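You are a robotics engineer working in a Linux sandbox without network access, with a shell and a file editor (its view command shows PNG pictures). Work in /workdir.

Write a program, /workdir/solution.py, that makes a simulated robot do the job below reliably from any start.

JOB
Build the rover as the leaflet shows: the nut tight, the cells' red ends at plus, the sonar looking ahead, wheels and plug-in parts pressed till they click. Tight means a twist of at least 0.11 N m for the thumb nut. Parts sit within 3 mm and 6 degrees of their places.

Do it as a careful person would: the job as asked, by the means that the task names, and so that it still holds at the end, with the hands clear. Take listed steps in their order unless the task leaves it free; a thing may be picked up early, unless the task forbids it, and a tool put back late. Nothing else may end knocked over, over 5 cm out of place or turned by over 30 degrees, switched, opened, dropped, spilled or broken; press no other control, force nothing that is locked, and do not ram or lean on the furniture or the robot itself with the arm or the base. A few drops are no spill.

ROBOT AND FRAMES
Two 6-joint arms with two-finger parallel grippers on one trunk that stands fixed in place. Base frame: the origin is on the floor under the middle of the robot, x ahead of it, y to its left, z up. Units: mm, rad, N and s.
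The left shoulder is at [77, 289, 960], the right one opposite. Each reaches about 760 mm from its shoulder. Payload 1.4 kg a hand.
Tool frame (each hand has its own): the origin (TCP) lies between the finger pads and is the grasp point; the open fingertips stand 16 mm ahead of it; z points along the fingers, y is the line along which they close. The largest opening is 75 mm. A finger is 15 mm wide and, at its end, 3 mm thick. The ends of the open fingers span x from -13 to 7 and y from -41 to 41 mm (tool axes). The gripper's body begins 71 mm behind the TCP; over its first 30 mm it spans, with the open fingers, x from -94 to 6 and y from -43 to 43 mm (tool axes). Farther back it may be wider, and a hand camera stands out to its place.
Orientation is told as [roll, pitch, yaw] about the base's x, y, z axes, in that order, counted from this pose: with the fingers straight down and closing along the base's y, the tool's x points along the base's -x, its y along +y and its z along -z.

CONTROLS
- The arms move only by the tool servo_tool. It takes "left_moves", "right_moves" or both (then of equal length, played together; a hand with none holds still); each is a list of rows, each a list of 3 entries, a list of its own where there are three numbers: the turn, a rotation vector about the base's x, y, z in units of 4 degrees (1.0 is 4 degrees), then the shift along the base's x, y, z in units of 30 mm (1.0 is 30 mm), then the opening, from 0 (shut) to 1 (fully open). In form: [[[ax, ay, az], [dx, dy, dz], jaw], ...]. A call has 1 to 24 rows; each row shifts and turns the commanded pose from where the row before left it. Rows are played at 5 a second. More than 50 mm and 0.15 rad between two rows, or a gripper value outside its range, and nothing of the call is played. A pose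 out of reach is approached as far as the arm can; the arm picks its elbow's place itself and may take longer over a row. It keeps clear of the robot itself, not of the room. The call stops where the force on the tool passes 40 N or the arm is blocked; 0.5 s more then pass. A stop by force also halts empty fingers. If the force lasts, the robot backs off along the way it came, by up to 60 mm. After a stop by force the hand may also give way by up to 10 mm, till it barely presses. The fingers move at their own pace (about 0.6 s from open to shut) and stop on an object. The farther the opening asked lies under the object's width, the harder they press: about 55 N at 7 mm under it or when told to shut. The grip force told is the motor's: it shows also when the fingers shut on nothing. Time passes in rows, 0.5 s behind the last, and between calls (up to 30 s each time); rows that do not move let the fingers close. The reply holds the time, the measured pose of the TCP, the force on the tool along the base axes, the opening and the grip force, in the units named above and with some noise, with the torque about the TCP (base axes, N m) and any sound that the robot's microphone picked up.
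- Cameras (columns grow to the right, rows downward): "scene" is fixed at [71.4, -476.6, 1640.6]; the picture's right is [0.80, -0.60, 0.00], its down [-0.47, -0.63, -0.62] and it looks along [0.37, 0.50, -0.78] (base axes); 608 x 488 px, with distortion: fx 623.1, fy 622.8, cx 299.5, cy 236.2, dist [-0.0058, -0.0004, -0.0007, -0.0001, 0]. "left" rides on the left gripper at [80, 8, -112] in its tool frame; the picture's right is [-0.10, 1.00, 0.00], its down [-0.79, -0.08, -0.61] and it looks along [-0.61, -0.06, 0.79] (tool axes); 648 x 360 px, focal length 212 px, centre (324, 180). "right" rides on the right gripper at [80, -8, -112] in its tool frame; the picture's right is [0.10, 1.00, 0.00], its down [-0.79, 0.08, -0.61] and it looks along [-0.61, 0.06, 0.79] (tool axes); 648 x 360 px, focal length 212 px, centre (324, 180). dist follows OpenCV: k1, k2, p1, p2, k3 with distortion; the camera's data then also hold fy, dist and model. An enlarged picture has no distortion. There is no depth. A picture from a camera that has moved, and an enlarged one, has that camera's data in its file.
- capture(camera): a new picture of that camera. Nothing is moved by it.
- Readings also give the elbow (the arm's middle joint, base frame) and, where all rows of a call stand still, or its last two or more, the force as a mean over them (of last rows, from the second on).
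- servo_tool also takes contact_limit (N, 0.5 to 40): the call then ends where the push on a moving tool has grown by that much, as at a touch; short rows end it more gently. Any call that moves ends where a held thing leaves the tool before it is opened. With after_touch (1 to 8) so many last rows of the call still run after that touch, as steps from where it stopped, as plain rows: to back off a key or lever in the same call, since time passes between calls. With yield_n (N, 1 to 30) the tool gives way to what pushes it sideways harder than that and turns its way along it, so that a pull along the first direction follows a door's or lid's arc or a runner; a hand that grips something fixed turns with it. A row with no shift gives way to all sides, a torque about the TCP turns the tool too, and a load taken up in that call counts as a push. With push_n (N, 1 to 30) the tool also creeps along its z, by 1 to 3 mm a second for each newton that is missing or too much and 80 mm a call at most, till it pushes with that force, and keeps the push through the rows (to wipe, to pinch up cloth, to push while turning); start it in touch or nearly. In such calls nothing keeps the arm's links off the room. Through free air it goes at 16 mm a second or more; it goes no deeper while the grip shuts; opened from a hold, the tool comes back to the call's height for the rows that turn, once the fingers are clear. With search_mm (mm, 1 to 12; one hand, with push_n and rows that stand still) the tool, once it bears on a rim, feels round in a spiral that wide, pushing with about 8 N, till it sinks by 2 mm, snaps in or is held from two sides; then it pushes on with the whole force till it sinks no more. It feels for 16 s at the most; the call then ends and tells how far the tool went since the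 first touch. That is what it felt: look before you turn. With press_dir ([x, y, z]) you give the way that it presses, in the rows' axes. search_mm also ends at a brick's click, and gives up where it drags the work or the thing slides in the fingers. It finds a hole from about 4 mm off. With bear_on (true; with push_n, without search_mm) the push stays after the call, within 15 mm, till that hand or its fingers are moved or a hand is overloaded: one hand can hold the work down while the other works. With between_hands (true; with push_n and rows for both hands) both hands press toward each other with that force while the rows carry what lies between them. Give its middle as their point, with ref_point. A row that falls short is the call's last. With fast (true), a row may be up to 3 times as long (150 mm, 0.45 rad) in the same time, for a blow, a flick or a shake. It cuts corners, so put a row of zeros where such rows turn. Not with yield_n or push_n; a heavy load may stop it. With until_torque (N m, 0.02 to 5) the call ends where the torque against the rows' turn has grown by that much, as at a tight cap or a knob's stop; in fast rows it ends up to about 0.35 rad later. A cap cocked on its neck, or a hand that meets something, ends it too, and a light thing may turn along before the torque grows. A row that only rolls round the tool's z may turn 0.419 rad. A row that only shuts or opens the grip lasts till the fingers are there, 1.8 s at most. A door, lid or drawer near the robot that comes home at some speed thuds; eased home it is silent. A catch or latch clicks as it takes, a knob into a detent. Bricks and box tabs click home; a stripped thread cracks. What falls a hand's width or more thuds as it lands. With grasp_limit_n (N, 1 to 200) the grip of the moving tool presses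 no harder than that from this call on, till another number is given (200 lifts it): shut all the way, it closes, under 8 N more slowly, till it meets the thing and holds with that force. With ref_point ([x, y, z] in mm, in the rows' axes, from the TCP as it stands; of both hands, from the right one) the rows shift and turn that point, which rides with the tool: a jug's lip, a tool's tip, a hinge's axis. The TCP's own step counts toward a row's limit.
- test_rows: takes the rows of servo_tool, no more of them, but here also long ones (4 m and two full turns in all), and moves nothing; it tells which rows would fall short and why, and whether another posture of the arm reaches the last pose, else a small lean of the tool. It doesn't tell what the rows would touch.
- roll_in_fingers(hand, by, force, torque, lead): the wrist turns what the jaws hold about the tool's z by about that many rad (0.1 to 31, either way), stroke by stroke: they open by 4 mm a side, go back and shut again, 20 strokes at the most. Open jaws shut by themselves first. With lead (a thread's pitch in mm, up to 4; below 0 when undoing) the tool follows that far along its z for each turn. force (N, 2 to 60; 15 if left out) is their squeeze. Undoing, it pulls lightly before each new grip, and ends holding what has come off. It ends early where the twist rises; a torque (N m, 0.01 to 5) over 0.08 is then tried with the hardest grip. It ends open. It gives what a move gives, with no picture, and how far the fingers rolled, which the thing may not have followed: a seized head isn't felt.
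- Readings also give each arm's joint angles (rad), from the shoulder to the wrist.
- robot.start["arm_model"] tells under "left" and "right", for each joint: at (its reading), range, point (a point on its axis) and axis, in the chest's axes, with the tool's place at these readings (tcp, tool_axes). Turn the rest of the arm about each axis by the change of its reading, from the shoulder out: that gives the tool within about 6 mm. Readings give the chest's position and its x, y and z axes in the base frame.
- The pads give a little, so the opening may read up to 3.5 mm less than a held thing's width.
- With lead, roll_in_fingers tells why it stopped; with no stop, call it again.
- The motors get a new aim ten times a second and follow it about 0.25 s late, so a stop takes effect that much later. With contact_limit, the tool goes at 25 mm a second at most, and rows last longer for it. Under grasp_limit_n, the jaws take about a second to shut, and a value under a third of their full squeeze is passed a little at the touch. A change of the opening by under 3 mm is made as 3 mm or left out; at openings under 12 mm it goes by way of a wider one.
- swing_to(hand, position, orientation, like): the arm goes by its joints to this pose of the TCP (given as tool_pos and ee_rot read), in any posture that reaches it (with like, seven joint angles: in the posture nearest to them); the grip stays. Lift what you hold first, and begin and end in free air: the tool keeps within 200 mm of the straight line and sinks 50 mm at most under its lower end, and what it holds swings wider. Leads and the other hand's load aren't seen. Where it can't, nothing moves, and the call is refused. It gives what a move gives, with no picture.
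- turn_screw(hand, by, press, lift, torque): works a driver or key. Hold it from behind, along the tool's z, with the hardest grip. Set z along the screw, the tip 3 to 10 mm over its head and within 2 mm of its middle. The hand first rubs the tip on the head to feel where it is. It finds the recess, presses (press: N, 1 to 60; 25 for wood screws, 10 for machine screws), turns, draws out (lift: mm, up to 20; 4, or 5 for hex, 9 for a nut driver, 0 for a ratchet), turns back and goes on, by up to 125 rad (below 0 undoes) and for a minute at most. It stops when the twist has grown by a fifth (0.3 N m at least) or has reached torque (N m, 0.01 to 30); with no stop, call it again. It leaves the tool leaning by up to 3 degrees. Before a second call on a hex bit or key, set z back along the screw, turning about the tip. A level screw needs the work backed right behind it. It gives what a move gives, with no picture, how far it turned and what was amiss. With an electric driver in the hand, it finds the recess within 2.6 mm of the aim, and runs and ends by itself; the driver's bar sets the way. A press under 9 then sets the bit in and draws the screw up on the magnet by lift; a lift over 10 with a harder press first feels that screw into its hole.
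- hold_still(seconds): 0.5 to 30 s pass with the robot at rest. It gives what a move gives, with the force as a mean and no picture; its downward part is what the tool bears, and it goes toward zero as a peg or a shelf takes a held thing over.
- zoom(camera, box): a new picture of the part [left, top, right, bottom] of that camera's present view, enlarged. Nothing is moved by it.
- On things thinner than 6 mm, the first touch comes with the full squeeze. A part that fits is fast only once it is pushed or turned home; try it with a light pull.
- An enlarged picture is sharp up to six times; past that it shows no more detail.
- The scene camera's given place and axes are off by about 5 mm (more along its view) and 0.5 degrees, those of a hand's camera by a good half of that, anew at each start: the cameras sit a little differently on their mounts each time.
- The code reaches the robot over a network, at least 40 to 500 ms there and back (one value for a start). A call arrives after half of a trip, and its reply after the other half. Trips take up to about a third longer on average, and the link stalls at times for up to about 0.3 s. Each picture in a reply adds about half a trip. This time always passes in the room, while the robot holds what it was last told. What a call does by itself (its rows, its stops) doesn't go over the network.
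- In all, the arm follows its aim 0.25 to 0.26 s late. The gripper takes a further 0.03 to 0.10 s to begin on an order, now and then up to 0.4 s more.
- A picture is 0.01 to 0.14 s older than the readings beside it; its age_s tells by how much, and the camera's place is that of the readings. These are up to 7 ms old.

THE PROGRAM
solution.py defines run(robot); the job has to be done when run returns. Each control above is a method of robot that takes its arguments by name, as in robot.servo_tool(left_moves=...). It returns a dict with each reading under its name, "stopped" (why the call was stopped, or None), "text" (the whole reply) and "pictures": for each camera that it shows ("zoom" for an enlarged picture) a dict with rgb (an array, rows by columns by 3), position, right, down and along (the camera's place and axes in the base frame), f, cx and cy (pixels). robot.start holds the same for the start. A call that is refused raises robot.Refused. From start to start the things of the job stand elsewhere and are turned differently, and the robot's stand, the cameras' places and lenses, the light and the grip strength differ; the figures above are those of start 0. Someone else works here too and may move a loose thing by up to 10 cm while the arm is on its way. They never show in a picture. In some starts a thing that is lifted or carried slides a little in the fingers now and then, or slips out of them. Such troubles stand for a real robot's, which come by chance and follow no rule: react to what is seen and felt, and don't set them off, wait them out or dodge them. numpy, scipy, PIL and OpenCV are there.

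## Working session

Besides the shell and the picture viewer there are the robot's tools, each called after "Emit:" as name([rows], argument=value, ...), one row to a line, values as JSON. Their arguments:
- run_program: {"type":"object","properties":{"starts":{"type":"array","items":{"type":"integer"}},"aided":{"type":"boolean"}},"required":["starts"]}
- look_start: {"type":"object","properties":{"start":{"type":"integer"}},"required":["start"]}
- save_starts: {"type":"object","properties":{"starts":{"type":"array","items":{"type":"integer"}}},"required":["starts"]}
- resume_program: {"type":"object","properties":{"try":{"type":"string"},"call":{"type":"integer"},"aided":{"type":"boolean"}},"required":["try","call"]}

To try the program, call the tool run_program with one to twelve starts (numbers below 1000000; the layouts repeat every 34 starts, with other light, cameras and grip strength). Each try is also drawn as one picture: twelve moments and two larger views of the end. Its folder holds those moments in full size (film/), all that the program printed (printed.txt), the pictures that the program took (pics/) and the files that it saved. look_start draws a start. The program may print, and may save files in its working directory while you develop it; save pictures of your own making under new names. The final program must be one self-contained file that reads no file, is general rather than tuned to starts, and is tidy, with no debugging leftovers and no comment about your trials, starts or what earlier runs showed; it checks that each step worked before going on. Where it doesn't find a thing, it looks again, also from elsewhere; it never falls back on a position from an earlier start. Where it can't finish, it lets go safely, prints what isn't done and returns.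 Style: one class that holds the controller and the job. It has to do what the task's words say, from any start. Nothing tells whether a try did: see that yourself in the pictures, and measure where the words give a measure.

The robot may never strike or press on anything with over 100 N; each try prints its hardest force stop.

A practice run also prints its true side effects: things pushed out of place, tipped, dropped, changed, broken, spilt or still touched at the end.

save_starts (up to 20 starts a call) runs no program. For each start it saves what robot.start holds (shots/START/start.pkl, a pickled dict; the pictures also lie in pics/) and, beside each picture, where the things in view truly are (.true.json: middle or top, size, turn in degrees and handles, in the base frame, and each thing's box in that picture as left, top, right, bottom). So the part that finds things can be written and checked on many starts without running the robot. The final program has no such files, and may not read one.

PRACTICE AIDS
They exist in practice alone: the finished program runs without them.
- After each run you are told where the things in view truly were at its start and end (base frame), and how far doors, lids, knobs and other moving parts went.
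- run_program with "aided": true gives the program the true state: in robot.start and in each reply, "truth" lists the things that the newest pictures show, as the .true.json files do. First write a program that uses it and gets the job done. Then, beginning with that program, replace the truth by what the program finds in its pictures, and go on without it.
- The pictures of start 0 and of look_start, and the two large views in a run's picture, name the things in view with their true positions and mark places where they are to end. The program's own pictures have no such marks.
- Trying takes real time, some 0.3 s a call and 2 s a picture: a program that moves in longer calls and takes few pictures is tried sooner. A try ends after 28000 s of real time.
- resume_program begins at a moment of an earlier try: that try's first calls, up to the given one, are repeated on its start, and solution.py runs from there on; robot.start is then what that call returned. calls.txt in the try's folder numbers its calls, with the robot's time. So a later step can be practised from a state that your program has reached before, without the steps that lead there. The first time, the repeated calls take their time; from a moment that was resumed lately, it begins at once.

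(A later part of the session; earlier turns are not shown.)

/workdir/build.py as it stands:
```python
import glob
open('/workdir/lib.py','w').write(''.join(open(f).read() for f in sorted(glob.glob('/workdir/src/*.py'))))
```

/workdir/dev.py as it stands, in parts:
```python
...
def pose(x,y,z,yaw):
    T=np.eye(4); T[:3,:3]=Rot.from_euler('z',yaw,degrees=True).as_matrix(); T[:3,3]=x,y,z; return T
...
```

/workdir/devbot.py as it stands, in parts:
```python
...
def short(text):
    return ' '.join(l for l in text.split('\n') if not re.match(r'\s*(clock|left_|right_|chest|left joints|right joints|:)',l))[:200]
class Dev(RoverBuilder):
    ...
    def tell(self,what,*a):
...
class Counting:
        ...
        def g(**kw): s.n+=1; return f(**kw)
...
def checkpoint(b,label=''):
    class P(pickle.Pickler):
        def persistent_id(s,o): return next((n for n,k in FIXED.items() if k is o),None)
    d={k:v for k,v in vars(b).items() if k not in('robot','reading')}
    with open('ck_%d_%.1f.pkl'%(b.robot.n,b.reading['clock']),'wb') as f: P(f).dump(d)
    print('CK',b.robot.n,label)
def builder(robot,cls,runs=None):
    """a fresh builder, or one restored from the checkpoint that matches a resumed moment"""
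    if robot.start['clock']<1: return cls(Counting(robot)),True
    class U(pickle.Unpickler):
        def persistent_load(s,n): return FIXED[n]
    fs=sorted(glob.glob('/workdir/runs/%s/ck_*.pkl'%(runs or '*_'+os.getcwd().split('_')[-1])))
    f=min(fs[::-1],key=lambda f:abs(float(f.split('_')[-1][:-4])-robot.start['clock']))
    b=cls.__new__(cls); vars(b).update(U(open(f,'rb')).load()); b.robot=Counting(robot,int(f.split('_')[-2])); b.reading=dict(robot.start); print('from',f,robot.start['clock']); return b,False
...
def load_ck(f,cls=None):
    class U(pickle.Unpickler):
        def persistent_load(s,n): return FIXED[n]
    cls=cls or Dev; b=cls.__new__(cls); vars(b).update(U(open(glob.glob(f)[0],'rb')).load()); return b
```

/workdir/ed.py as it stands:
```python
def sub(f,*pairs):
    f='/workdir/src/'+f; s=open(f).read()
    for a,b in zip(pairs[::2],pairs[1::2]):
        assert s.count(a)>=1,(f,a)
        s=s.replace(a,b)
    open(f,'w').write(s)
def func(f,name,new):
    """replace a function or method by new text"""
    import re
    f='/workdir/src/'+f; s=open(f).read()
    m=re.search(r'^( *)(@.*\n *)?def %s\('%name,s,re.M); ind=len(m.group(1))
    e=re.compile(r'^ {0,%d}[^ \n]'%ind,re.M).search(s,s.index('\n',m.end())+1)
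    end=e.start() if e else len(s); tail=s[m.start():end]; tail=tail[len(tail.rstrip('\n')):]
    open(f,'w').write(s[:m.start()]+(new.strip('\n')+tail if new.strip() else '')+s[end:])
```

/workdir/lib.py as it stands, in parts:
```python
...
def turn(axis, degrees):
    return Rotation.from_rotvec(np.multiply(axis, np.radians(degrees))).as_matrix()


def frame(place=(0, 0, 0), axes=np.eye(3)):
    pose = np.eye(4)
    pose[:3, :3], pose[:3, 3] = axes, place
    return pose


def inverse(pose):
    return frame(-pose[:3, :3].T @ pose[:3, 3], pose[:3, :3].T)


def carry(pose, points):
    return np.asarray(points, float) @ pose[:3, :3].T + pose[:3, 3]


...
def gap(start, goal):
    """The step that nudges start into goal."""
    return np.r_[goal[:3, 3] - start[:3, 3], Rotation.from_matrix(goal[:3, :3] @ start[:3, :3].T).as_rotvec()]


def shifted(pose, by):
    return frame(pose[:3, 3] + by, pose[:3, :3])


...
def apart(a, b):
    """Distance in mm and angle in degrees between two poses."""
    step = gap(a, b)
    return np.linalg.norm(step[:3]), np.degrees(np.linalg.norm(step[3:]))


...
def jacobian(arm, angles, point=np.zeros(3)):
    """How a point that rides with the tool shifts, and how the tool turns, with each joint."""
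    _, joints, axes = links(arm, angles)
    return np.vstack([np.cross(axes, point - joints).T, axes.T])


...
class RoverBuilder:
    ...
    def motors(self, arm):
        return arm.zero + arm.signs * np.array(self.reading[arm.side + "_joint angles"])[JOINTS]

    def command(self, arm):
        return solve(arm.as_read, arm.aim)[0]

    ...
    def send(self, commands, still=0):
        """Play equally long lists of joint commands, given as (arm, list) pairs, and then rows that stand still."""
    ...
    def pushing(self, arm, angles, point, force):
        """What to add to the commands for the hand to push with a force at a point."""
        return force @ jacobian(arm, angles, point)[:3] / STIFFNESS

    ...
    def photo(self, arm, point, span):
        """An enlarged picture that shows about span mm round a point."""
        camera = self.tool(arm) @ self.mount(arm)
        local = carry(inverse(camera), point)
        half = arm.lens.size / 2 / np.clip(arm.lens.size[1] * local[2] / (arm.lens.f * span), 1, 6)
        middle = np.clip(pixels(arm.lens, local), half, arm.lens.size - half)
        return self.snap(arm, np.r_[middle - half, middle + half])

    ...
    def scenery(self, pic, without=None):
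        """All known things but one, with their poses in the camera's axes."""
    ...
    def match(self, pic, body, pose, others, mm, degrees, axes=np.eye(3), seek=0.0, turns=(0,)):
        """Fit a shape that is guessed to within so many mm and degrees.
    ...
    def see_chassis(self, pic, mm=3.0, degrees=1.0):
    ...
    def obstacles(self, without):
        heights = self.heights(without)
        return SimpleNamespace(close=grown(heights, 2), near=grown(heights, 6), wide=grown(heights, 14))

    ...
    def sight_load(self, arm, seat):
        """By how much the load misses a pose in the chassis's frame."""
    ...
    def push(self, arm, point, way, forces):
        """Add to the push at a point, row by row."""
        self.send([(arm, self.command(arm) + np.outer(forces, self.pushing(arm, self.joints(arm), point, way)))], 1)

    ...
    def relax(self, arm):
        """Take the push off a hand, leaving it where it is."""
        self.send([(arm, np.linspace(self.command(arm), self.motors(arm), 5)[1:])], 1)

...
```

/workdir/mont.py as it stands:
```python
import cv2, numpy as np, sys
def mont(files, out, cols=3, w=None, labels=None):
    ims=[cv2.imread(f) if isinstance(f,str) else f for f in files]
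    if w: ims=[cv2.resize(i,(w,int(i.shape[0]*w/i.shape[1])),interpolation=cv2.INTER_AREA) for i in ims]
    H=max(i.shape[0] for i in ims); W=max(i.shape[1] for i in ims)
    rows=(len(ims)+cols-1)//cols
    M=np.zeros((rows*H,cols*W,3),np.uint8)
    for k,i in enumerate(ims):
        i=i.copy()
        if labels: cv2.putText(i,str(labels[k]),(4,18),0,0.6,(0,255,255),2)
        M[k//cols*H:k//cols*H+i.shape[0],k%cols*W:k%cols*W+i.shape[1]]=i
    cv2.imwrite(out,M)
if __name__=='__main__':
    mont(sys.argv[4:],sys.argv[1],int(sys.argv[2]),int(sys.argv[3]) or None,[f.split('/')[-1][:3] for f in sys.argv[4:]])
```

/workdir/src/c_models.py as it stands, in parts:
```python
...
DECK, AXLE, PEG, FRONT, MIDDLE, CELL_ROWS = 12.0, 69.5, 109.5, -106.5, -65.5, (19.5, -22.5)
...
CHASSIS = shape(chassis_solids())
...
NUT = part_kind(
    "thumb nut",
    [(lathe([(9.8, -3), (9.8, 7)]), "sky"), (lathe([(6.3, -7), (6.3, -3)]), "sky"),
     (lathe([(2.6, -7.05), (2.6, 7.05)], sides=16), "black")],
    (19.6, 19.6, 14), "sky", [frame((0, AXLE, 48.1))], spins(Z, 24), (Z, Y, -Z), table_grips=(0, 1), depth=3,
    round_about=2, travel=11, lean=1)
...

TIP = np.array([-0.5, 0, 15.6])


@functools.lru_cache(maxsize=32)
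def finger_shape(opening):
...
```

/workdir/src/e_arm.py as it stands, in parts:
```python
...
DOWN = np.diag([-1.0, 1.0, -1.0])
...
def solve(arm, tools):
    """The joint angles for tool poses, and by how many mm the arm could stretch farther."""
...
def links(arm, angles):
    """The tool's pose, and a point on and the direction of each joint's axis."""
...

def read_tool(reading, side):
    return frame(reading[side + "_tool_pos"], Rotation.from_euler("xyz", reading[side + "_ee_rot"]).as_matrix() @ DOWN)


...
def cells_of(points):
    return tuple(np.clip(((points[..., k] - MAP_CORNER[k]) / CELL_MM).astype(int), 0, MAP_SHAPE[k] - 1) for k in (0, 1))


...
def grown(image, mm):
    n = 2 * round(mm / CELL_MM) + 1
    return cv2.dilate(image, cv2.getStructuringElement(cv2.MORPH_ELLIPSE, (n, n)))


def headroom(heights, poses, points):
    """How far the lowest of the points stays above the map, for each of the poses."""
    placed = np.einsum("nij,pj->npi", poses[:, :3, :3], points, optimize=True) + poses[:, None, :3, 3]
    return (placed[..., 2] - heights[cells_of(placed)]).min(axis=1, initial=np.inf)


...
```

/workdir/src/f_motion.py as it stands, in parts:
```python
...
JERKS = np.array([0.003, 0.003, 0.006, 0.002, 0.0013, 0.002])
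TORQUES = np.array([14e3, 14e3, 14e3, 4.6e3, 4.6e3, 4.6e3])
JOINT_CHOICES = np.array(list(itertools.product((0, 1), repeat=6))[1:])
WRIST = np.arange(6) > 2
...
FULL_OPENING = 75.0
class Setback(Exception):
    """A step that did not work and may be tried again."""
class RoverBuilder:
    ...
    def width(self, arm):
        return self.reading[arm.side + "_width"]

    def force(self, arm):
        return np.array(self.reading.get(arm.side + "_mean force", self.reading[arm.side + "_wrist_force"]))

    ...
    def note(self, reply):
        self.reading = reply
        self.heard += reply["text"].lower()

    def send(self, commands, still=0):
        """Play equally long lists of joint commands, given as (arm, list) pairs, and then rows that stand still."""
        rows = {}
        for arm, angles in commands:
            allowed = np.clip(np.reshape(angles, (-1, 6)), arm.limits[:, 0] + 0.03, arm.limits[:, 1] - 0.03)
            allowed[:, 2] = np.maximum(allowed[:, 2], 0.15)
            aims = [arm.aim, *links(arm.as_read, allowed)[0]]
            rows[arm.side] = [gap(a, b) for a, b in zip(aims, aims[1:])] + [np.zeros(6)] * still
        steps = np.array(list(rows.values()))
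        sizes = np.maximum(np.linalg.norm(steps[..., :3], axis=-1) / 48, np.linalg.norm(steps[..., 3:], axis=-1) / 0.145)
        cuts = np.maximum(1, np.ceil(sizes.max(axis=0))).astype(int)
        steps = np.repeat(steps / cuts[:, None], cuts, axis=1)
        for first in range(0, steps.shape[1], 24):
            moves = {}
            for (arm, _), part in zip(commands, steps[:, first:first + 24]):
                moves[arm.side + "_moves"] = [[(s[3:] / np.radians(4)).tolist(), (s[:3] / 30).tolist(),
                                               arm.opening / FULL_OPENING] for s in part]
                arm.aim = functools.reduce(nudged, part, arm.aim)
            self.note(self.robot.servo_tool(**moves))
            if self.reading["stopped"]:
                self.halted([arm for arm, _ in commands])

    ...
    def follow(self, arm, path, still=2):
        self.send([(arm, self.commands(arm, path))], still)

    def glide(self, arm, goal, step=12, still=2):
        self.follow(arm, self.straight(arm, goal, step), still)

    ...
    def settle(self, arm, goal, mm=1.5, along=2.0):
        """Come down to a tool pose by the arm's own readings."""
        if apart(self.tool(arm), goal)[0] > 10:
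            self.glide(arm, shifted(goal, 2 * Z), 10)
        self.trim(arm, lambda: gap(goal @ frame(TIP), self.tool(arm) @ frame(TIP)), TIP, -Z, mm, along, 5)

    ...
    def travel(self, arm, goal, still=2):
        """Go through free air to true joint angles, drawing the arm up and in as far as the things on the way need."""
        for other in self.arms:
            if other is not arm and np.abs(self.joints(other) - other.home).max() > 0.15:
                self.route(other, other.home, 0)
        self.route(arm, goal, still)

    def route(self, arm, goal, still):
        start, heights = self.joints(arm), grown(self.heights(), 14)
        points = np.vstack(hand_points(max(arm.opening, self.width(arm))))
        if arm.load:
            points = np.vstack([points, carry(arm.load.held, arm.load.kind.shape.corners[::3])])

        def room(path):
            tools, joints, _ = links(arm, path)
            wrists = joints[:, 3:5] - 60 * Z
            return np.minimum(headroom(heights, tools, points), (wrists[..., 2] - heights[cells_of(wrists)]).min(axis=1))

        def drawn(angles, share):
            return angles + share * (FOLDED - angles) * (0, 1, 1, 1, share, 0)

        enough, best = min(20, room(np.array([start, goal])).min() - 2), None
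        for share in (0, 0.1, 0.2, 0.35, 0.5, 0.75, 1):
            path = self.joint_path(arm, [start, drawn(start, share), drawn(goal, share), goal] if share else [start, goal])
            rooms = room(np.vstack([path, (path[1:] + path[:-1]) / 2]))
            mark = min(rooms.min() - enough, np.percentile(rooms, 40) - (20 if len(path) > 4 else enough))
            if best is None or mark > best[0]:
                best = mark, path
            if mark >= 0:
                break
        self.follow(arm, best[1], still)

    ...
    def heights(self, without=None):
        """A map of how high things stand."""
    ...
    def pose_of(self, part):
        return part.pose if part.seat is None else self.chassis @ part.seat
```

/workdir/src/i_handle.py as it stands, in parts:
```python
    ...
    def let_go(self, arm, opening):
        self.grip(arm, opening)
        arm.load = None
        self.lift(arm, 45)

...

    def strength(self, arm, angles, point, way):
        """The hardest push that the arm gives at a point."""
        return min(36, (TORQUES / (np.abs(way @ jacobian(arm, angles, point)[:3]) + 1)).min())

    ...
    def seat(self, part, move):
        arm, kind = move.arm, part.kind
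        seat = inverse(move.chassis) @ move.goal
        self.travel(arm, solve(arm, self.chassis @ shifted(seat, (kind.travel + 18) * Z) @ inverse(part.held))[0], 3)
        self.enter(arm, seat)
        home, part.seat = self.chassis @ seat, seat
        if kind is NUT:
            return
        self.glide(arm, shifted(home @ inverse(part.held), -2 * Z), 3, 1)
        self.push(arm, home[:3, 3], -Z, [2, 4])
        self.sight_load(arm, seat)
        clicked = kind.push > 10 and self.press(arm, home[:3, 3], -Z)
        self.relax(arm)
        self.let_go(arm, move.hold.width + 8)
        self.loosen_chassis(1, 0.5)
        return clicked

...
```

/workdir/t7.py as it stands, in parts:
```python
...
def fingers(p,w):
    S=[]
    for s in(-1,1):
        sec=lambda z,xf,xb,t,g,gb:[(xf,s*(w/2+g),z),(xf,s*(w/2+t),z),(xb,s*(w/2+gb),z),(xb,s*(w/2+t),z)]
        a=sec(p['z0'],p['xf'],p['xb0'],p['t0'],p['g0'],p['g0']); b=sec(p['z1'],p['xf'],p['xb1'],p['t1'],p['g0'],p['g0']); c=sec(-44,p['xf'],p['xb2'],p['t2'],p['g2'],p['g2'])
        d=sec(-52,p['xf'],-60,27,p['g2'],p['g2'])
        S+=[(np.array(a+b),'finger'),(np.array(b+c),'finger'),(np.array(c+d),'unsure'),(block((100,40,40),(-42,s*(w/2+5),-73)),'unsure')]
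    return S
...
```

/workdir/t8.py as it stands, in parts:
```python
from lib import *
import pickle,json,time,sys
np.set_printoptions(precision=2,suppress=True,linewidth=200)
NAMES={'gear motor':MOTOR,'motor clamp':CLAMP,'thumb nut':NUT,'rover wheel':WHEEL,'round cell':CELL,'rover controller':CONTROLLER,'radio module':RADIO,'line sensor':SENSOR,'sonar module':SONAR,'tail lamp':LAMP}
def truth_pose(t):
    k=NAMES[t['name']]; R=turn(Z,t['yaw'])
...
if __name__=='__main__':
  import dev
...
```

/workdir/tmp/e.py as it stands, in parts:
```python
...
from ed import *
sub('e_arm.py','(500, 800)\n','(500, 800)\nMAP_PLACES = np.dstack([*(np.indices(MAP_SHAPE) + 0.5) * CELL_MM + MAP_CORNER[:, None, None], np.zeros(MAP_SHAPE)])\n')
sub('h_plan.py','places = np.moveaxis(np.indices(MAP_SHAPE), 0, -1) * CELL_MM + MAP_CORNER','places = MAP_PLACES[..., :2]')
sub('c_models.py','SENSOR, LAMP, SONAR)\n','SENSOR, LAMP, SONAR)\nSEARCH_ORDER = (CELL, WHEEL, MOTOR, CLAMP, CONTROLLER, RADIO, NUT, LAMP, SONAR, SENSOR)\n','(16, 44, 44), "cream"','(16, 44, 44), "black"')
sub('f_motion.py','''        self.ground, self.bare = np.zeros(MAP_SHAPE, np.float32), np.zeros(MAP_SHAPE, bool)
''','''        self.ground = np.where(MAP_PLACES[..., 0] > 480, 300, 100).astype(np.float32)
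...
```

```bash
cd /workdir
python3 - <<'E'
from ed import *
sub('e_arm.py','''def read_tool(''','''def spheres(arm, angles):
    """Centres and radii of spheres that cover an arm with its hand."""
    tool, joints, axes = links(arm, angles)
    hand = np.einsum("...ij,pj->...pi", tool[..., :3, :3], HAND_SPHERES[:, :3]) + tool[..., None, :3, 3]
    limbs = [joints[..., k, :] * (1 - share) + joints[..., k + 1, :] * share for k in (1, 2) for share in (0.25, 0.5, 0.75, 1)]
    limbs = np.stack([*limbs, joints[..., 4, :], joints[..., 4, :] + 62 * axes[..., 4, :]], axis=-2)
    return np.concatenate([hand, limbs], axis=-2), np.r_[HAND_SPHERES[:, 3], [45] * 9, 38]


def clearance(arm, angles, other, other_angles):
    """For each of an arm's postures, how near it comes to the other arm in any of that one's."""
    (mine, radii), theirs = spheres(arm, angles), spheres(other, other_angles)[0]
    reach = np.linalg.norm(mine[:, None, :, None] - theirs[None, :, None], axis=-1) - radii[:, None] - radii
    return reach.min(axis=(1, 2, 3))


def read_tool(''')
sub('c_models.py','''TIP = np.array([-0.5, 0, 15.6])
''','''TIP = np.array([-0.5, 0, 15.6])
HAND_SPHERES = np.array([(-5, 0, 2, 20), (-20, 0, -32, 34), (-44, 0, -125, 36), (88, 0, -122, 24), (45, 0, -125, 20)]
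                        + [(x, y, -80, 34) for x in (-17, -72) for y in (-25, 25)])
''')
sub('f_motion.py','''        self.heard += reply["text"].lower()''','''        self.heard += str(reply.get("heard", ""))''',
'''        self.route(arm, goal, still)

    def route(self, arm, goal, still):
''','''        self.route(arm, goal, still)

    def partner(self, arm):
        return self.arms[arm is self.arms[0]]

    def route(self, arm, goal, still):
''',
'''        for other in self.arms:
            if other is not arm and np.abs(self.joints(other) - other.home).max() > 0.15:
                self.route(other, other.home, 0)
''','''        other = self.partner(arm)
        if np.abs(self.joints(other) - other.home).max() > 0.15:
            self.route(other, other.home, 0)
''',
'''            return np.minimum(headroom(heights, tools, points), (wrists[..., 2] - heights[cells_of(wrists)]).min(axis=1))
''','''            return np.min([headroom(heights, tools, points), (wrists[..., 2] - heights[cells_of(wrists)]).min(axis=1),
                           clearance(arm, path, other, self.joints(other)[None])], axis=0)
''',
'''        start, heights = self.joints(arm), grown(self.heights(), 14)
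''','''        start, heights, other = self.joints(arm), grown(self.heights(), 14), self.partner(arm)
''')
open('src/j_steps.py','w').write('''
    # ------------------------------------------------------------ work for two hands

    def bracing(self, arm, points, way, others):
        """The best tool pose, with its cost, for shut fingers to push at one of the points beside the other arm."""
        turns = np.array(list(itertools.product(range(0, 360, 20), (0, 15, 30, 45), range(0, 360, 30))))
        axes = Rotation.from_euler("ZYZ", turns, degrees=True).as_matrix() @ DOWN
        tools = np.array([frame(point, a) for point in points for a in axes]) @ frame(-TIP)
        raised = tools + frame(16 * Z, np.zeros((3, 3))) * (1, 1, 1, 1) * np.c_[[1, 1, 1, 0]]
        costs = self.costs(arm, raised, 0, self.obstacles(None))
        good = np.flatnonzero(np.isfinite(costs))
        room = np.concatenate([clearance(arm, solve(arm, tools[some])[0], self.partner(arm), others)
                               for some in np.array_split(good, len(good) // 100 + 1)])
        costs[good] += np.where(room > 10, np.maximum(0, 70 - room) / 20, np.inf) + 3 * (1 - tools[good, :3, 2] @ way)
        self.tell("brace", costs.min(), room[costs[good].argmin()], turns[costs.argmin() % len(turns)])
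        return tools[costs.argmin()], costs.min()

    def hold_down(self, arm, others):
        """Press the front of the chassis on the table with shut fingers."""
        goal, cost = self.bracing(arm, carry(self.chassis, [(-20, MIDDLE, DECK), (0, FRONT, DECK + 6)]), -Z, others)
        if np.isinf(cost):
            raise Setback("there is no room to hold the chassis down")
        arm.opening = 0.0
        self.route(arm, solve(arm, shifted(goal, 35 * Z))[0], 2)
        self.settle(arm, shifted(goal, 10 * Z), 3, 5)
        self.glide(arm, shifted(goal, -8 * Z), 4, 1)
        self.push(arm, carry(goal, TIP), -Z, np.linspace(2, 14, 7))
''')
E
python3 build.py; cat > solution.py <<'E'
import sys; sys.path.insert(0,'/workdir')
from devbot import *
@guarded
def run(robot):
    b,fresh=builder(robot,Dev); b.quiet=()
    arm=b.arms[1]; p=arm.load
    b.relax(arm)
    q=np.tile(b.joints(arm),(9,1)); q[:,5]=np.linspace(-2,2,9)
    b.hold_down(b.arms[0],q); print(b.force(b.arms[0])); b.sight_load(arm,p.seat)
    checkpoint(b,'held')
    for k in range(5):
        r=b.robot.roll_in_fingers(hand='right',by=12,force=15,torque=0.16,lead=1.0); print(short(r['text']),r['stopped'],r['right_tool_pos'],r['right_moment'],r['clock'],r['left_wrist_force'])
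        b.reading=r; c=b.chassis
        pic=b.photo(arm,carry(b.tool(arm),p.held[:3,3]),110); ok=b.see_chassis(pic); print(ok,apart(c,b.chassis))
        seen=b.match(pic,NUT.shape,b.chassis@p.seat,b.scenery(pic,p),(.3,.3,5),.5,seek=8); print(seen.score,(inverse(b.chassis)@seen.pose)[:3,3])
        if r['fingers rolled']<9 or apart(c,b.chassis)[1]>10: break
E
```

```text
(no output)
```

Emit:
resume_program(try="029_start26", call=209)

```text
start 26: the program ran to its end; ended at 348 s after 7 calls; force stops 0; side effects: liner nut is still touched; picture: runs/031_start26/film.png
truly, at the start (base frame, mm): rover chassis middle [458.0, -83.0, 766.0], turned 109.0 degrees; gear motor middle [311.0, 108.0, 750.0], turned -126.0 degrees; gear motor middle [323.0, -219.0, 750.0], turned -95.0 degrees; motor clamp middle [474.0, 382.0, 746.0], turned -2.0 degrees; rover wheel middle [472.0, 180.0, 768.0], turned -168.0 degrees; round cell middle [440.0, 132.0, 755.0], turned -78.0 degrees; line sensor middle [276.0, -63.0, 747.0], turned 108.0 degrees; rover wheel middle [489.0, 102.0, 768.0], turned -168.0 degrees; round cell middle [401.0, 123.0, 755.0], turned -78.0 degrees; line sensor middle [407.0, -288.0, 747.0], turned 57.0 degrees; thumb nut middle [569.0, 45.0, 747.0], turned -1.0 degrees; rover controller middle [288.0, -288.0, 748.0], turned -89.0 degrees; radio module middle [314.0, -347.0, 748.0], turned 126.0 degrees; sonar module middle [547.0, -428.0, 750.0], turned 53.0 degrees; tail lamp middle [284.0, -127.0, 748.0], turned -123.0 degrees; small propeller middle [305.0, 545.0, 746.0], turned -86.0 degrees
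truly, at the end (base frame, mm): rover chassis middle [454.0, -81.0, 766.0], turned 107.0 degrees; gear motor middle [399.0, -136.0, 762.0], turned 105.0 degrees; gear motor middle [378.0, -68.0, 762.0], turned 109.0 degrees; motor clamp middle [388.0, -101.0, 774.0], turned -73.0 degrees; rover wheel middle [472.0, 180.0, 768.0], turned -168.0 degrees; round cell middle [440.0, 132.0, 755.0], turned -78.0 degrees; line sensor middle [276.0, -63.0, 747.0], turned 108.0 degrees; rover wheel middle [489.0, 102.0, 768.0], turned -168.0 degrees; round cell middle [401.0, 123.0, 755.0], turned -78.0 degrees; line sensor middle [407.0, -288.0, 747.0], turned 57.0 degrees; thumb nut middle [388.0, -102.0, 793.0], turned -44.0 degrees; rover controller middle [288.0, -288.0, 748.0], turned -89.0 degrees; radio module middle [314.0, -347.0, 748.0], turned 126.0 degrees; sonar module middle [547.0, -428.0, 750.0], turned 53.0 degrees; tail lamp middle [284.0, -127.0, 748.0], turned -123.0 degrees; leaflet middle [702.0, -55.0, 873.0], turned -90.0 degrees
from /workdir/runs/029_start26/ck_209_331.1.pkl 331.4
 333.3 brace 3.496967710898689 17.875004879127573 [120  45 210]
 "/workdir/lib.py", line 1485, in push
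    self.send([(arm, self.command(arm) + np.outer(forces, self.pushing(arm, self.joints(arm), point, way)))], 1)
    ~~~~~~~~~^^^^^^^^^^^^^^^^^^^^^^^^^^^^^^^^^^^^^^^^^^^^^^^^^^^^^^^^^^^^^^^^^^^^^^^^^^^^^^^^^^^^^^^^^^^^^^^^^^^ "/workdir/lib.py", line 808, in send
    self.halted([arm for arm, _ in commands])
    ~~~~~~~~~~~^^^^^^^^^^^^^^^^^^^^^^^^^^^^^^ "/workdir/lib.py", line 817, in halted
    raise Setback(reason)
lib.Setback: stopped in row 8 (left hand): the arm was blocked (hand on something outside); the commanded pose is now the measured one
```

```bash
cd /workdir/runs/031_start26 && ls film; tail -8 calls.txt; python3 ../../mont.py /tmp/m.png 3 430 $(ls film/* | tail -8)
```

```text
00_331s.png
01_331s.png
02_331s.png
03_331s.png
04_331s.png
05_331s.png
06_348s.png
07_348s.png
08_348s.png
09_348s.png
10_348s.png
11_348s.png
209 331.4 s zoom
210 333.3 s servo_tool
211 338.9 s servo_tool
212 340.8 s servo_tool
213 343.0 s servo_tool
214 345.8 s servo_tool
215 347.4 s servo_tool
216 348.3 s swing_to
```

View /tmp/m.png

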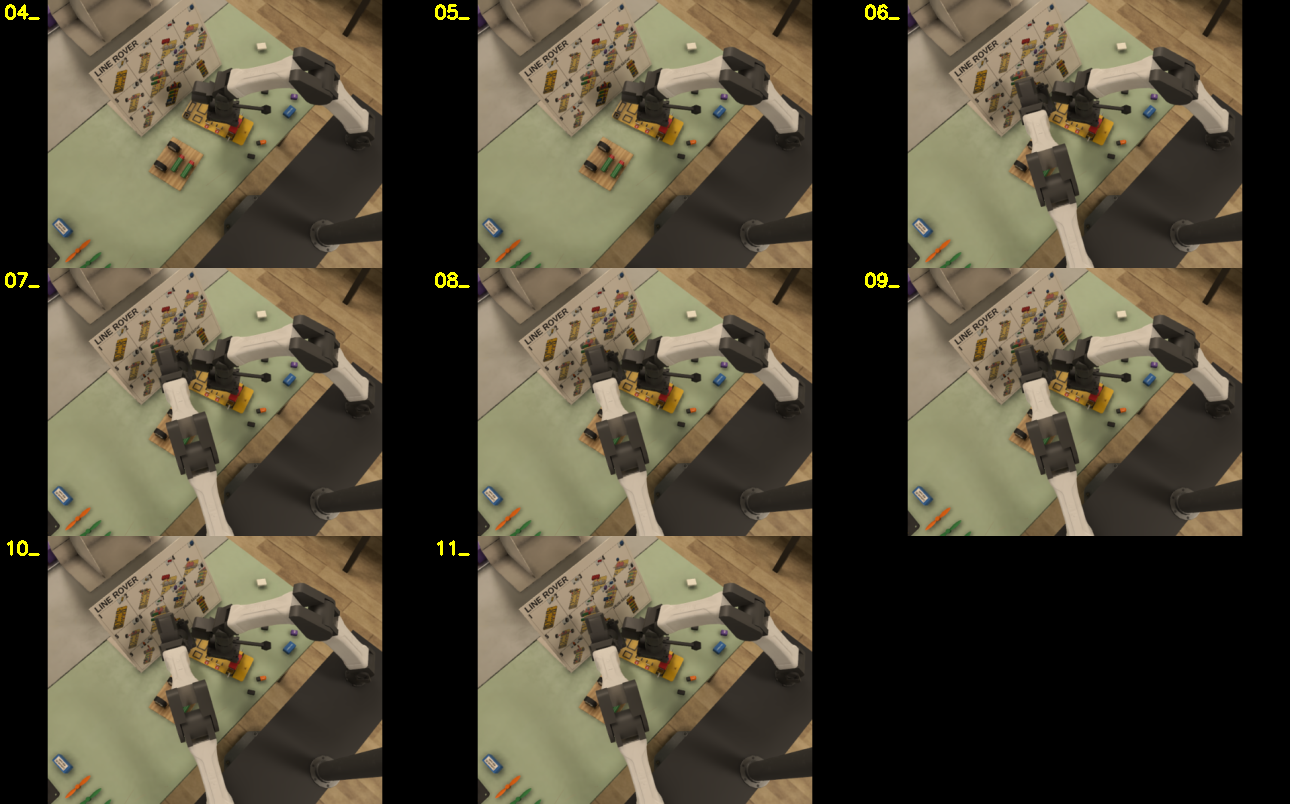

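```bash
cd /workdir && cat > solution.py <<'E'
import sys; sys.path.insert(0,'/workdir')
from devbot import *
class D(Dev):
    def push(s,arm,point,way,forces):
        c,q=s.command(arm),s.joints(arm); per=s.pushing(arm,q,point,way); print('per N',per*100,'q',np.degrees(s.motors(arm)))
        for f in np.arange(0,21,2):
            s.send([(arm,[c+per*f])],1)
            print(f,s.force(arm),s.command(arm)-s.motors(arm),np.round(apart(arm.aim,read_tool(s.reading,arm.side))),carry(s.tool(arm),TIP)-point,clearance(arm,s.command(arm)[None],s.arms[1],s.joints(s.arms[1])[None]))
    def halted(s,arms): print(s.reading['text'][-900:]); s.robot.capture(camera='scene'); raise Setback
@guarded
def run(robot):
    b,fresh=builder(robot,D); b.quiet=()
    arm=b.arms[1]; p=arm.load
    b.relax(arm)
    q=np.tile(b.joints(arm),(9,1)); q[:,5]=np.linspace(-2,2,9)
    b.hold_down(b.arms[0],q)
E
```

```text
(no output)
```

Emit:
resume_program(try="029_start26", call=209)

```text
start 26: the program ran to its end; ended at 352 s after 12 calls; force stops 0; side effects: liner chassis is still touched; liner nut is still touched; picture: runs/032_start26/film.png
truly, at the start (base frame, mm): rover chassis middle [458.0, -83.0, 766.0], turned 109.0 degrees; gear motor middle [311.0, 108.0, 750.0], turned -126.0 degrees; gear motor middle [323.0, -219.0, 750.0], turned -95.0 degrees; motor clamp middle [474.0, 382.0, 746.0], turned -2.0 degrees; rover wheel middle [472.0, 180.0, 768.0], turned -168.0 degrees; round cell middle [440.0, 132.0, 755.0], turned -78.0 degrees; line sensor middle [276.0, -63.0, 747.0], turned 108.0 degrees; rover wheel middle [489.0, 102.0, 768.0], turned -168.0 degrees; round cell middle [401.0, 123.0, 755.0], turned -78.0 degrees; line sensor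 middle [407.0, -288.0, 747.0], turned 57.0 degrees; thumb nut middle [569.0, 45.0, 747.0], turned -1.0 degrees; rover controller middle [288.0, -288.0, 748.0], turned -89.0 degrees; radio module middle [314.0, -347.0, 748.0], turned 126.0 degrees; sonar module middle [547.0, -428.0, 750.0], turned 53.0 degrees; tail lamp middle [284.0, -127.0, 748.0], turned -123.0 degrees; small propeller middle [305.0, 545.0, 746.0], turned -86.0 degrees
truly, at the end (base frame, mm): rover chassis middle [455.0, -82.0, 766.0], turned 107.0 degrees; gear motor middle [398.0, -136.0, 762.0], turned 100.0 degrees; gear motor middle [378.0, -67.0, 762.0], turned 113.0 degrees; motor clamp middle [388.0, -101.0, 774.0], turned -73.0 degrees; rover wheel middle [472.0, 180.0, 768.0], turned -168.0 degrees; round cell middle [440.0, 132.0, 755.0], turned -78.0 degrees; line sensor middle [276.0, -63.0, 747.0], turned 108.0 degrees; rover wheel middle [489.0, 102.0, 768.0], turned -168.0 degrees; round cell middle [401.0, 123.0, 755.0], turned -78.0 degrees; line sensor middle [407.0, -288.0, 747.0], turned 57.0 degrees; thumb nut middle [388.0, -101.0, 793.0], turned -44.0 degrees; rover controller middle [288.0, -288.0, 748.0], turned -89.0 degrees; radio module middle [314.0, -347.0, 748.0], turned 126.0 degrees; sonar module middle [547.0, -428.0, 750.0], turned 53.0 degrees; tail lamp middle [284.0, -127.0, 748.0], turned -123.0 degrees; leaflet middle [702.0, -55.0, 873.0], turned -90.0 degrees
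from /workdir/runs/029_start26/ck_209_331.1.pkl 331.4
 333.2 brace 3.496967710898689 17.875004879127573 [120  45 210]
per N [-0.01  0.73  0.43  1.23  0.53  0.17] q [-28.48  62.38  54.86  20.16 -22.22  -7.91]
0 [-0.67  0.18  1.91] [ 0.    0.03  0.01  0.01 -0.01  0.01] [23.  2.] [ 4.76 -2.95  0.31] [33.66]
2 [-2.1  0.2  3.5] [0.   0.04 0.02 0.03 0.01 0.01] [40.  5.] [ 4.32 -2.81  0.08] [35.39]
4 [-0.8 -0.2  6.1] [0.   0.06 0.03 0.05 0.02 0.02] [57.  8.] [ 2.71 -3.29 -1.8 ] [37.78]
6 [-2.3  1.3  8.1] [0.   0.07 0.04 0.08 0.03 0.02] [73. 10.] [ 2.75 -3.26 -1.74] [40.79]
8 [-0.9  0.4 10. ] [0.   0.08 0.04 0.1  0.04 0.02] [90. 13.] [ 2.21 -2.67 -3.24] [44.36]
10 [-0.5  1.  12.1] [0.   0.09 0.05 0.13 0.05 0.03] [106.  16.] [ 2.58 -2.87 -3.9 ] [48.45]
clock: 351.3
left_tool_pos: [553.3, -49.4, 771.1]
left_ee_rot: [-0.509, -0.695, -0.335]
left_wrist_force: [0.1, 0.1, 2.2]
left_moment: [0.01, 0.03, 0.03]
left_width: 0.0
left_grasp_force: 39.6
left_joint angles: [0.499, 1.093, 0.0, 1.197, 0.098, 1.171, 0.138]
left_elbow: [282.9, 178.2, 1080.9]
right_tool_pos: [386.0, -92.0, 804.3]
right_ee_rot: [-0.03, -0.042, 0.581]
right_wrist_force: [0.2, 0.3, 1.3]
right_moment: [-0.02, -0.05, 0.01]
right_width: 18.3
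right_grasp_force: 50.7
right_joint angles: [0.581, 0.723, 0.0, 1.55, 0.829, 1.6, 0.0]
right_elbow: [223.0, -192.9, 1158.1]
left joints allow a turn about the tool's z of: [0.698, -1.92]
chest position: [-0.1, 0.1, 960.0]
chest axes: [[1.0, 0.0, 0.0001], [0.0, 1.0, 0.0], [-0.0001, 0.0, 1.0]]
stops so far: 1
stopped in row 2 (left hand): the arm was blocked (hand on something outside); the commanded pose is now the measured one
 "solution.py", line 7, in push
    s.send([(arm,[c+per*f])],1)
    ~~~~~~^^^^^^^^^^^^^^^^^^^^^ "/workdir/lib.py", line 808, in send
    self.halted([arm for arm, _ in commands])
    ~~~~~~~~~~~^^^^^^^^^^^^^^^^^^^^^^^^^^^^^^ "solution.py", line 9, in halted
    def halted(s,arms): print(s.reading['text'][-900:]); s.robot.capture(camera='scene'); raise Setback
                                                                                          ^^^^^^^^^^^^^
lib.Setback
```

```bash
cd /workdir && cat > t19.py <<'E'
from devbot import *
b=load_ck('runs/025_start26/ck_66*')
def show(l,arm,q,d):
    T0,T1=links(arm.as_read,q)[0],links(arm.as_read,q+d)[0]; g=gap(T0,T1)
    J0,J1=links(arm.as_read,q)[1],links(arm.as_read,q+d)[1]
    print(l,'d',d,'tcp',g[:3].round(),np.linalg.norm(g[:3]).round(),'deg',np.degrees(np.linalg.norm(g[3:])).round(),'z',T1[2,3].round(),'wrist',(J1[4]-J0[4]).round(),'q+d',np.degrees(q+d).round())
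L,R=b.arms
for yaw in (19,109,-71):
    T=frame((522,-75.5,766),turn(Z,yaw)@DOWN); q=solve(R.as_read,T)[0]
    show('A%d'%yaw,R,q,b.pushing(R,q,carry(T,(0,0,10)),-Z*30)+(0,.03,.01,0,0,0))
for l,place,A,d in (('1',(370,-470),DOWN,[0.01,0.16,0.07,-0.16,0.08,0.01]),('B',(450,-480),turn(Y,-50)@DOWN,[0.02,0.17,0.07,0.35,-0.17,-0.01]),('C',(370,-430),turn(X,50)@DOWN,[0,0.12,0.01,-0.5,-0.19,-0.09])):
    T=frame((*place,740),A)@frame(-TIP); show(l,R,solve(R,T)[0],np.array(d))
show('D',L,np.radians([-28.48,62.38,54.86,20.16,-22.22,-7.91]),np.array([0,0.09,0.05,0.13,0.05,0.03]))
E
python3 t19.py; grep -n "PLAN\|press" runs/025_start26/printed.txt | head -3; grep -h "stopped\|blocked" runs/020*/printed.txt | head
```

```text
A19 d [ 0.    0.21  0.09 -0.1  -0.04  0.  ] tcp [ -45.  -27. -117.] 129.0 deg 12.0 z 647.0 wrist [ -19.   -8. -129.] q+d [25. 97.  5. 89. -2.  6.]
A109 d [ 0.    0.21  0.1  -0.06  0.1   0.  ] tcp [ -68.  -19. -122.] 141.0 deg 15.0 z 644.0 wrist [ -25.  -14. -125.] q+d [ 31.  84.  32.  78.   6. -78.]
A-71 d [ 0.    0.21  0.1  -0.04 -0.15 -0.  ] tcp [ -64.  -51. -121.] 146.0 deg 18.0 z 645.0 wrist [ -30.  -11. -122.] q+d [21. 79. 41. 75. -9. 92.]
1 d [ 0.01  0.16  0.07 -0.16  0.08  0.01] tcp [-20.  29. -66.] 74.0 deg 6.0 z 686.0 wrist [-15.  12. -68.] q+d [-26.  50.  96.  40.   4. -26.]
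B d [ 0.02  0.17  0.07  0.35 -0.17 -0.01] tcp [-140.   69.  -91.] 181.0 deg 35.0 z 654.0 wrist [-49.  40. -64.] q+d [-33.  45. 127.  -2.  16. -25.]
C d [ 0.    0.12  0.01 -0.5  -0.19 -0.09] tcp [  26.  -63. -115.] 133.0 deg 27.0 z 632.0 wrist [ 11.  -9. -68.] q+d [-39.  76.  56.  64.  25. -56.]
D d [0.   0.09 0.05 0.13 0.05 0.03] tcp [-51.  38. -80.] 102.0 deg 15.0 z 691.0 wrist [-22.  12. -63.] q+d [-28.  68.  58.  28. -19.  -6.]
3:PLAN controller ('right', True, array([0., 0.]), np.float64(28.0))
26: 171.0 press 4.0 [2.74 0.65 8.26] 
28: 173.3 press 8.0 [1.44 0.35 9.93] 
```

```bash
cd /workdir
python3 - <<'E'
from ed import *
func('i_handle.py','strength','''
    def strength(self, arm, angles, point, way, give=112):
        """The hardest push at a point that the soft arm gives before its command runs too far ahead of it."""
        tool = links(arm, angles)[0][:3, 3]
        return min(36, give / np.linalg.norm(jacobian(arm, angles, tool)[:3] @ self.pushing(arm, angles, point, way)))
''')
sub('f_motion.py','''TORQUES = np.array([14e3, 14e3, 14e3, 4.6e3, 4.6e3, 4.6e3])
''','')
sub('j_steps.py','''np.linspace(2, 14, 7))''','''np.linspace(0, min(15, self.strength(arm, self.joints(arm), carry(goal, TIP), -Z, 75)), 7))''')
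E
python3 build.py; cat > solution.py <<'E'
import sys; sys.path.insert(0,'/workdir')
from devbot import *
@guarded
def run(robot):
    b,fresh=builder(robot,Dev); b.quiet=()
    arm=b.arms[1]; p=arm.load
    b.relax(arm)
    q=np.tile(b.joints(arm),(9,1)); q[:,5]=np.linspace(-2,2,9)
    b.hold_down(b.arms[0],q); print(b.force(b.arms[0])); b.sight_load(arm,p.seat)
    checkpoint(b,'held')
    for k in range(5):
        r=b.robot.roll_in_fingers(hand='right',by=12,force=15,torque=0.16,lead=1.0); print(short(r['text']),r['stopped'],r['right_tool_pos'],r['right_moment'],r['clock'],r['left_wrist_force'])
        b.reading=r; c=b.chassis
        pic=b.photo(arm,carry(b.tool(arm),p.held[:3,3]),110); ok=b.see_chassis(pic); print(ok,apart(c,b.chassis))
        seen=b.match(pic,NUT.shape,b.chassis@p.seat,b.scenery(pic,p),(.3,.3,5),.5,seek=8); print(seen.score,(inverse(b.chassis)@seen.pose)[:3,3])
        if r['fingers rolled']<9 or apart(c,b.chassis)[1]>10: break
E
```

```text
(no output)
```

Emit:
resume_program(try="029_start26", call=209)

```text
start 26: the program ran to its end; ended at 406 s after 8 calls; force stops 0; side effects: liner chassis is still touched; picture: runs/033_start26/film.png
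truly, at the start (base frame, mm): rover chassis middle [458.0, -83.0, 766.0], turned 109.0 degrees; gear motor middle [311.0, 108.0, 750.0], turned -126.0 degrees; gear motor middle [323.0, -219.0, 750.0], turned -95.0 degrees; motor clamp middle [474.0, 382.0, 746.0], turned -2.0 degrees; rover wheel middle [472.0, 180.0, 768.0], turned -168.0 degrees; round cell middle [440.0, 132.0, 755.0], turned -78.0 degrees; line sensor middle [276.0, -63.0, 747.0], turned 108.0 degrees; rover wheel middle [489.0, 102.0, 768.0], turned -168.0 degrees; round cell middle [401.0, 123.0, 755.0], turned -78.0 degrees; line sensor middle [407.0, -288.0, 747.0], turned 57.0 degrees; thumb nut middle [569.0, 45.0, 747.0], turned -1.0 degrees; rover controller middle [288.0, -288.0, 748.0], turned -89.0 degrees; radio module middle [314.0, -347.0, 748.0], turned 126.0 degrees; sonar module middle [547.0, -428.0, 750.0], turned 53.0 degrees; tail lamp middle [284.0, -127.0, 748.0], turned -123.0 degrees; small propeller middle [305.0, 545.0, 746.0], turned -86.0 degrees
truly, at the end (base frame, mm): rover chassis middle [456.0, -71.0, 766.0], turned 101.0 degrees; gear motor middle [395.0, -119.0, 762.0], turned 63.0 degrees; gear motor middle [381.0, -48.0, 762.0], turned 141.0 degrees; motor clamp middle [388.0, -83.0, 774.0], turned -78.0 degrees; rover wheel middle [472.0, 180.0, 768.0], turned -168.0 degrees; round cell middle [440.0, 132.0, 755.0], turned -78.0 degrees; line sensor middle [276.0, -63.0, 747.0], turned 108.0 degrees; rover wheel middle [489.0, 102.0, 768.0], turned -168.0 degrees; round cell middle [401.0, 123.0, 755.0], turned -78.0 degrees; thumb nut middle [388.0, -84.0, 792.0], turned -174.0 degrees; rover controller middle [288.0, -288.0, 748.0], turned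 -89.0 degrees; sonar module middle [547.0, -428.0, 750.0], turned 53.0 degrees; tail lamp middle [284.0, -127.0, 748.0], turned -123.0 degrees; leaflet middle [702.0, -55.0, 873.0], turned -90.0 degrees; wheel rest middle [446.0, 133.0, 747.0], turned -78.0 degrees
from /workdir/runs/029_start26/ck_209_331.1.pkl 331.4
 333.3 brace 3.496967710898689 17.875004879127573 [120  45 210]
[-0.3 -0.5 10.4]
 345.1 load thumb nut 0.67 177 [-1.   0.2  1.1 -0.1 -0.4  0. ]
 345.1 miss [ 0.2 -1.1  2.5  0.5 -0.   0.5]
CK 215 held
the right forearm leant on something, up to 5 N fingers rolled: 8.011 strokes: 9 None [383.6, -68.5, 802.2] [-0.01, 0.03, -0.04] 405.6 [-1.3, -1.4, 10.6]
True (np.float64(11.243112882662174), np.float64(6.015176230294069))
0.9081222852822647 [ 0.49 69.66 50.49]
```

```bash
cd /workdir
python3 - <<'E'
from ed import *
sub('f_motion.py','def send(self, commands, still=0):','def send(self, commands, still=0, **options):','self.robot.servo_tool(**moves)','self.robot.servo_tool(**moves, **options)')
func('f_motion.py','grip','''
    def grip(self, arm, opening, **options):
        still = 3 if abs(opening - self.width(arm)) < 15 and not options else 6
        arm.opening = float(np.clip(opening, 0, FULL_OPENING))
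        self.send([(arm, [])], still, **options)
''')
sub('i_handle.py','''        if kind is NUT:
            return
        self.glide(arm, shifted(home @ inverse(part.held), -2 * Z), 3, 1)
        self.push(arm, home[:3, 3], -Z, [2, 4])
''','''        if kind is not NUT:
            self.glide(arm, shifted(home @ inverse(part.held), -2 * Z), 3, 1)
            self.push(arm, home[:3, 3], -Z, [2, 4])
''')
open('src/j_steps.py','w').write('''
    # ------------------------------------------------------------ work for two hands

    def bracing(self, arm, points, way, obstacles):
        """Tool poses for shut fingers to push a way at one of the points, with their costs."""
        turns = np.array(list(itertools.product(range(0, 360, 20), (0, 15, 30, 45), range(0, 360, 30))))
        axes = Rotation.from_euler("ZYZ", turns, degrees=True).as_matrix() @ DOWN
        tools = np.array([frame(point, a) for point in points for a in axes]) @ frame(-TIP)
        raised = tools.copy()
        raised[:, 2, 3] += 12
        costs = self.costs(arm, raised, 0, obstacles) + 3 * (1 - tools[:, :3, 2] @ way)
        best = np.argsort(costs)[:min(400, np.isfinite(costs).sum())]
        return tools[best], costs[best]

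    def plan_strokes(self, nut):
        """The arm that turns the nut, its poses on the chassis through a stroke, and the other arm's pose."""
        obstacles, best = self.obstacles(nut), (np.inf, None)
        ring = np.array([nut.seat @ frame((0, 0, -2), turn(Z, -a) @ DOWN) @ frame(-TIP) for a in range(0, 720, 15)])
        for arm in self.arms:
            other, costs = self.partner(arm), self.costs(arm, self.chassis @ ring, 36, obstacles)
            braces, brace_costs = self.bracing(other, carry(self.chassis, [(-20, MIDDLE, DECK), (0, FRONT, DECK + 6)]), -Z, obstacles)
            angles = solve(arm, self.chassis @ ring)[0]
            rooms = np.array([clearance(other, solve(other, braces)[0], arm, at[None]) for at in angles[:24]] * 2)
            for first, count in itertools.product(range(24), (5, 7, 9, 11)):
                stroke = np.s_[first:first + count]
                room = rooms[stroke].min(axis=0)
                total = costs[stroke].max() + brace_costs + np.where(room > 15, np.maximum(0, 70 - room) / 15, np.inf) + 16 / count
                if len(total) and total.min() < best[0]:
                    best = total.min(), (arm, ring[stroke], braces[total.argmin()])
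                    facts = arm.side, count, total.min(), room[total.argmin()]
        self.tell("strokes", *facts)
        if best[1] is None:
            raise Setback("there is no room to turn the nut")
        return best[1]

    def hold_down(self, arm, goal):
        """Press the chassis on the table with shut fingers."""
        arm.opening, point = 0.0, carry(goal, TIP)
        self.travel(arm, solve(arm, shifted(goal, 35 * Z))[0], 2)
        self.settle(arm, shifted(goal, 10 * Z), 3, 5)
        self.glide(arm, shifted(goal, -8 * Z), 4, 1)
        self.push(arm, point, -Z, np.linspace(0, min(15, self.strength(arm, self.joints(arm), point, -Z, 75)), 7))

    def twist(self, arm):
        """The torque with which a hand turns clockwise, the friction of its wrist included."""
        return self.reading[arm.side + "_moment"][2]

    def see_nut(self, arm, nut):
        """How far the nut stands above its seat."""
        pic = self.photo(arm, self.pose_of(nut)[:3, 3], 110)
        if not self.see_chassis(pic, 6, 2):
            raise Setback("the chassis is not where it was")
        seen = self.match(pic, NUT.shape, shifted(self.pose_of(nut), Z), self.scenery(pic, nut), (0.3, 0.3, 4), 0.5, seek=5)
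        self.tell("part", nut, pic, seen)
        return gap(self.pose_of(nut), seen.pose)[2]

    def stroke(self, arm, nut, poses, squeeze):
        """Take the nut at the first of the poses and turn it through the others."""
        self.see_nut(arm, nut)
        self.settle(arm, self.chassis @ poses[0], 1.5, 1.5)
        self.grip(arm, 0, grasp_limit_n=squeeze)
        shift = gap(self.chassis @ poses[0], self.tool(arm))[:3] * (1, 1, 0) - 2 * Z
        self.follow(arm, solve(arm, np.array([shifted(self.chassis @ pose, shift) for pose in poses[1:]]))[0], 1)
        twist = self.twist(arm)
        self.tell("twist", squeeze, twist, self.force(arm), self.width(arm), self.heard, (self.command(arm) - self.motors(arm)) * 100, gap(self.chassis @ poses[-1], self.tool(arm))[:3])
        self.grip(arm, 38)
        self.follow(arm, solve(arm, np.array([shifted(self.chassis @ pose, 2 * Z) for pose in poses[-2::-1]]))[0], 2)
        return twist
''')
E
python3 build.py; cat > solution.py <<'E'
import sys; sys.path.insert(0,'/workdir')
from devbot import *
@guarded
def run(robot):
    b,fresh=builder(robot,Dev); b.quiet=('part',)
    arm=b.arms[1]; p=arm.load
    b.relax(arm); b.let_go(arm,30)
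    arm,poses,brace=b.plan_strokes(p)
    b.hold_down(b.partner(arm),brace)
    arm.opening=38.
    b.route(arm,solve(arm,shifted(b.chassis@poses[0],30*Z))[0],2)
    checkpoint(b,'held')
    for k in range(16):
        t=b.stroke(arm,p,poses,10)
        print('   h %.1f'%b.see_nut(arm,p),b.chassis[:2,3],np.degrees(np.arctan2(b.chassis[1,0],b.chassis[0,0])).round(1))
        if k%4==3: checkpoint(b)
E
```

```text
(no output)
```

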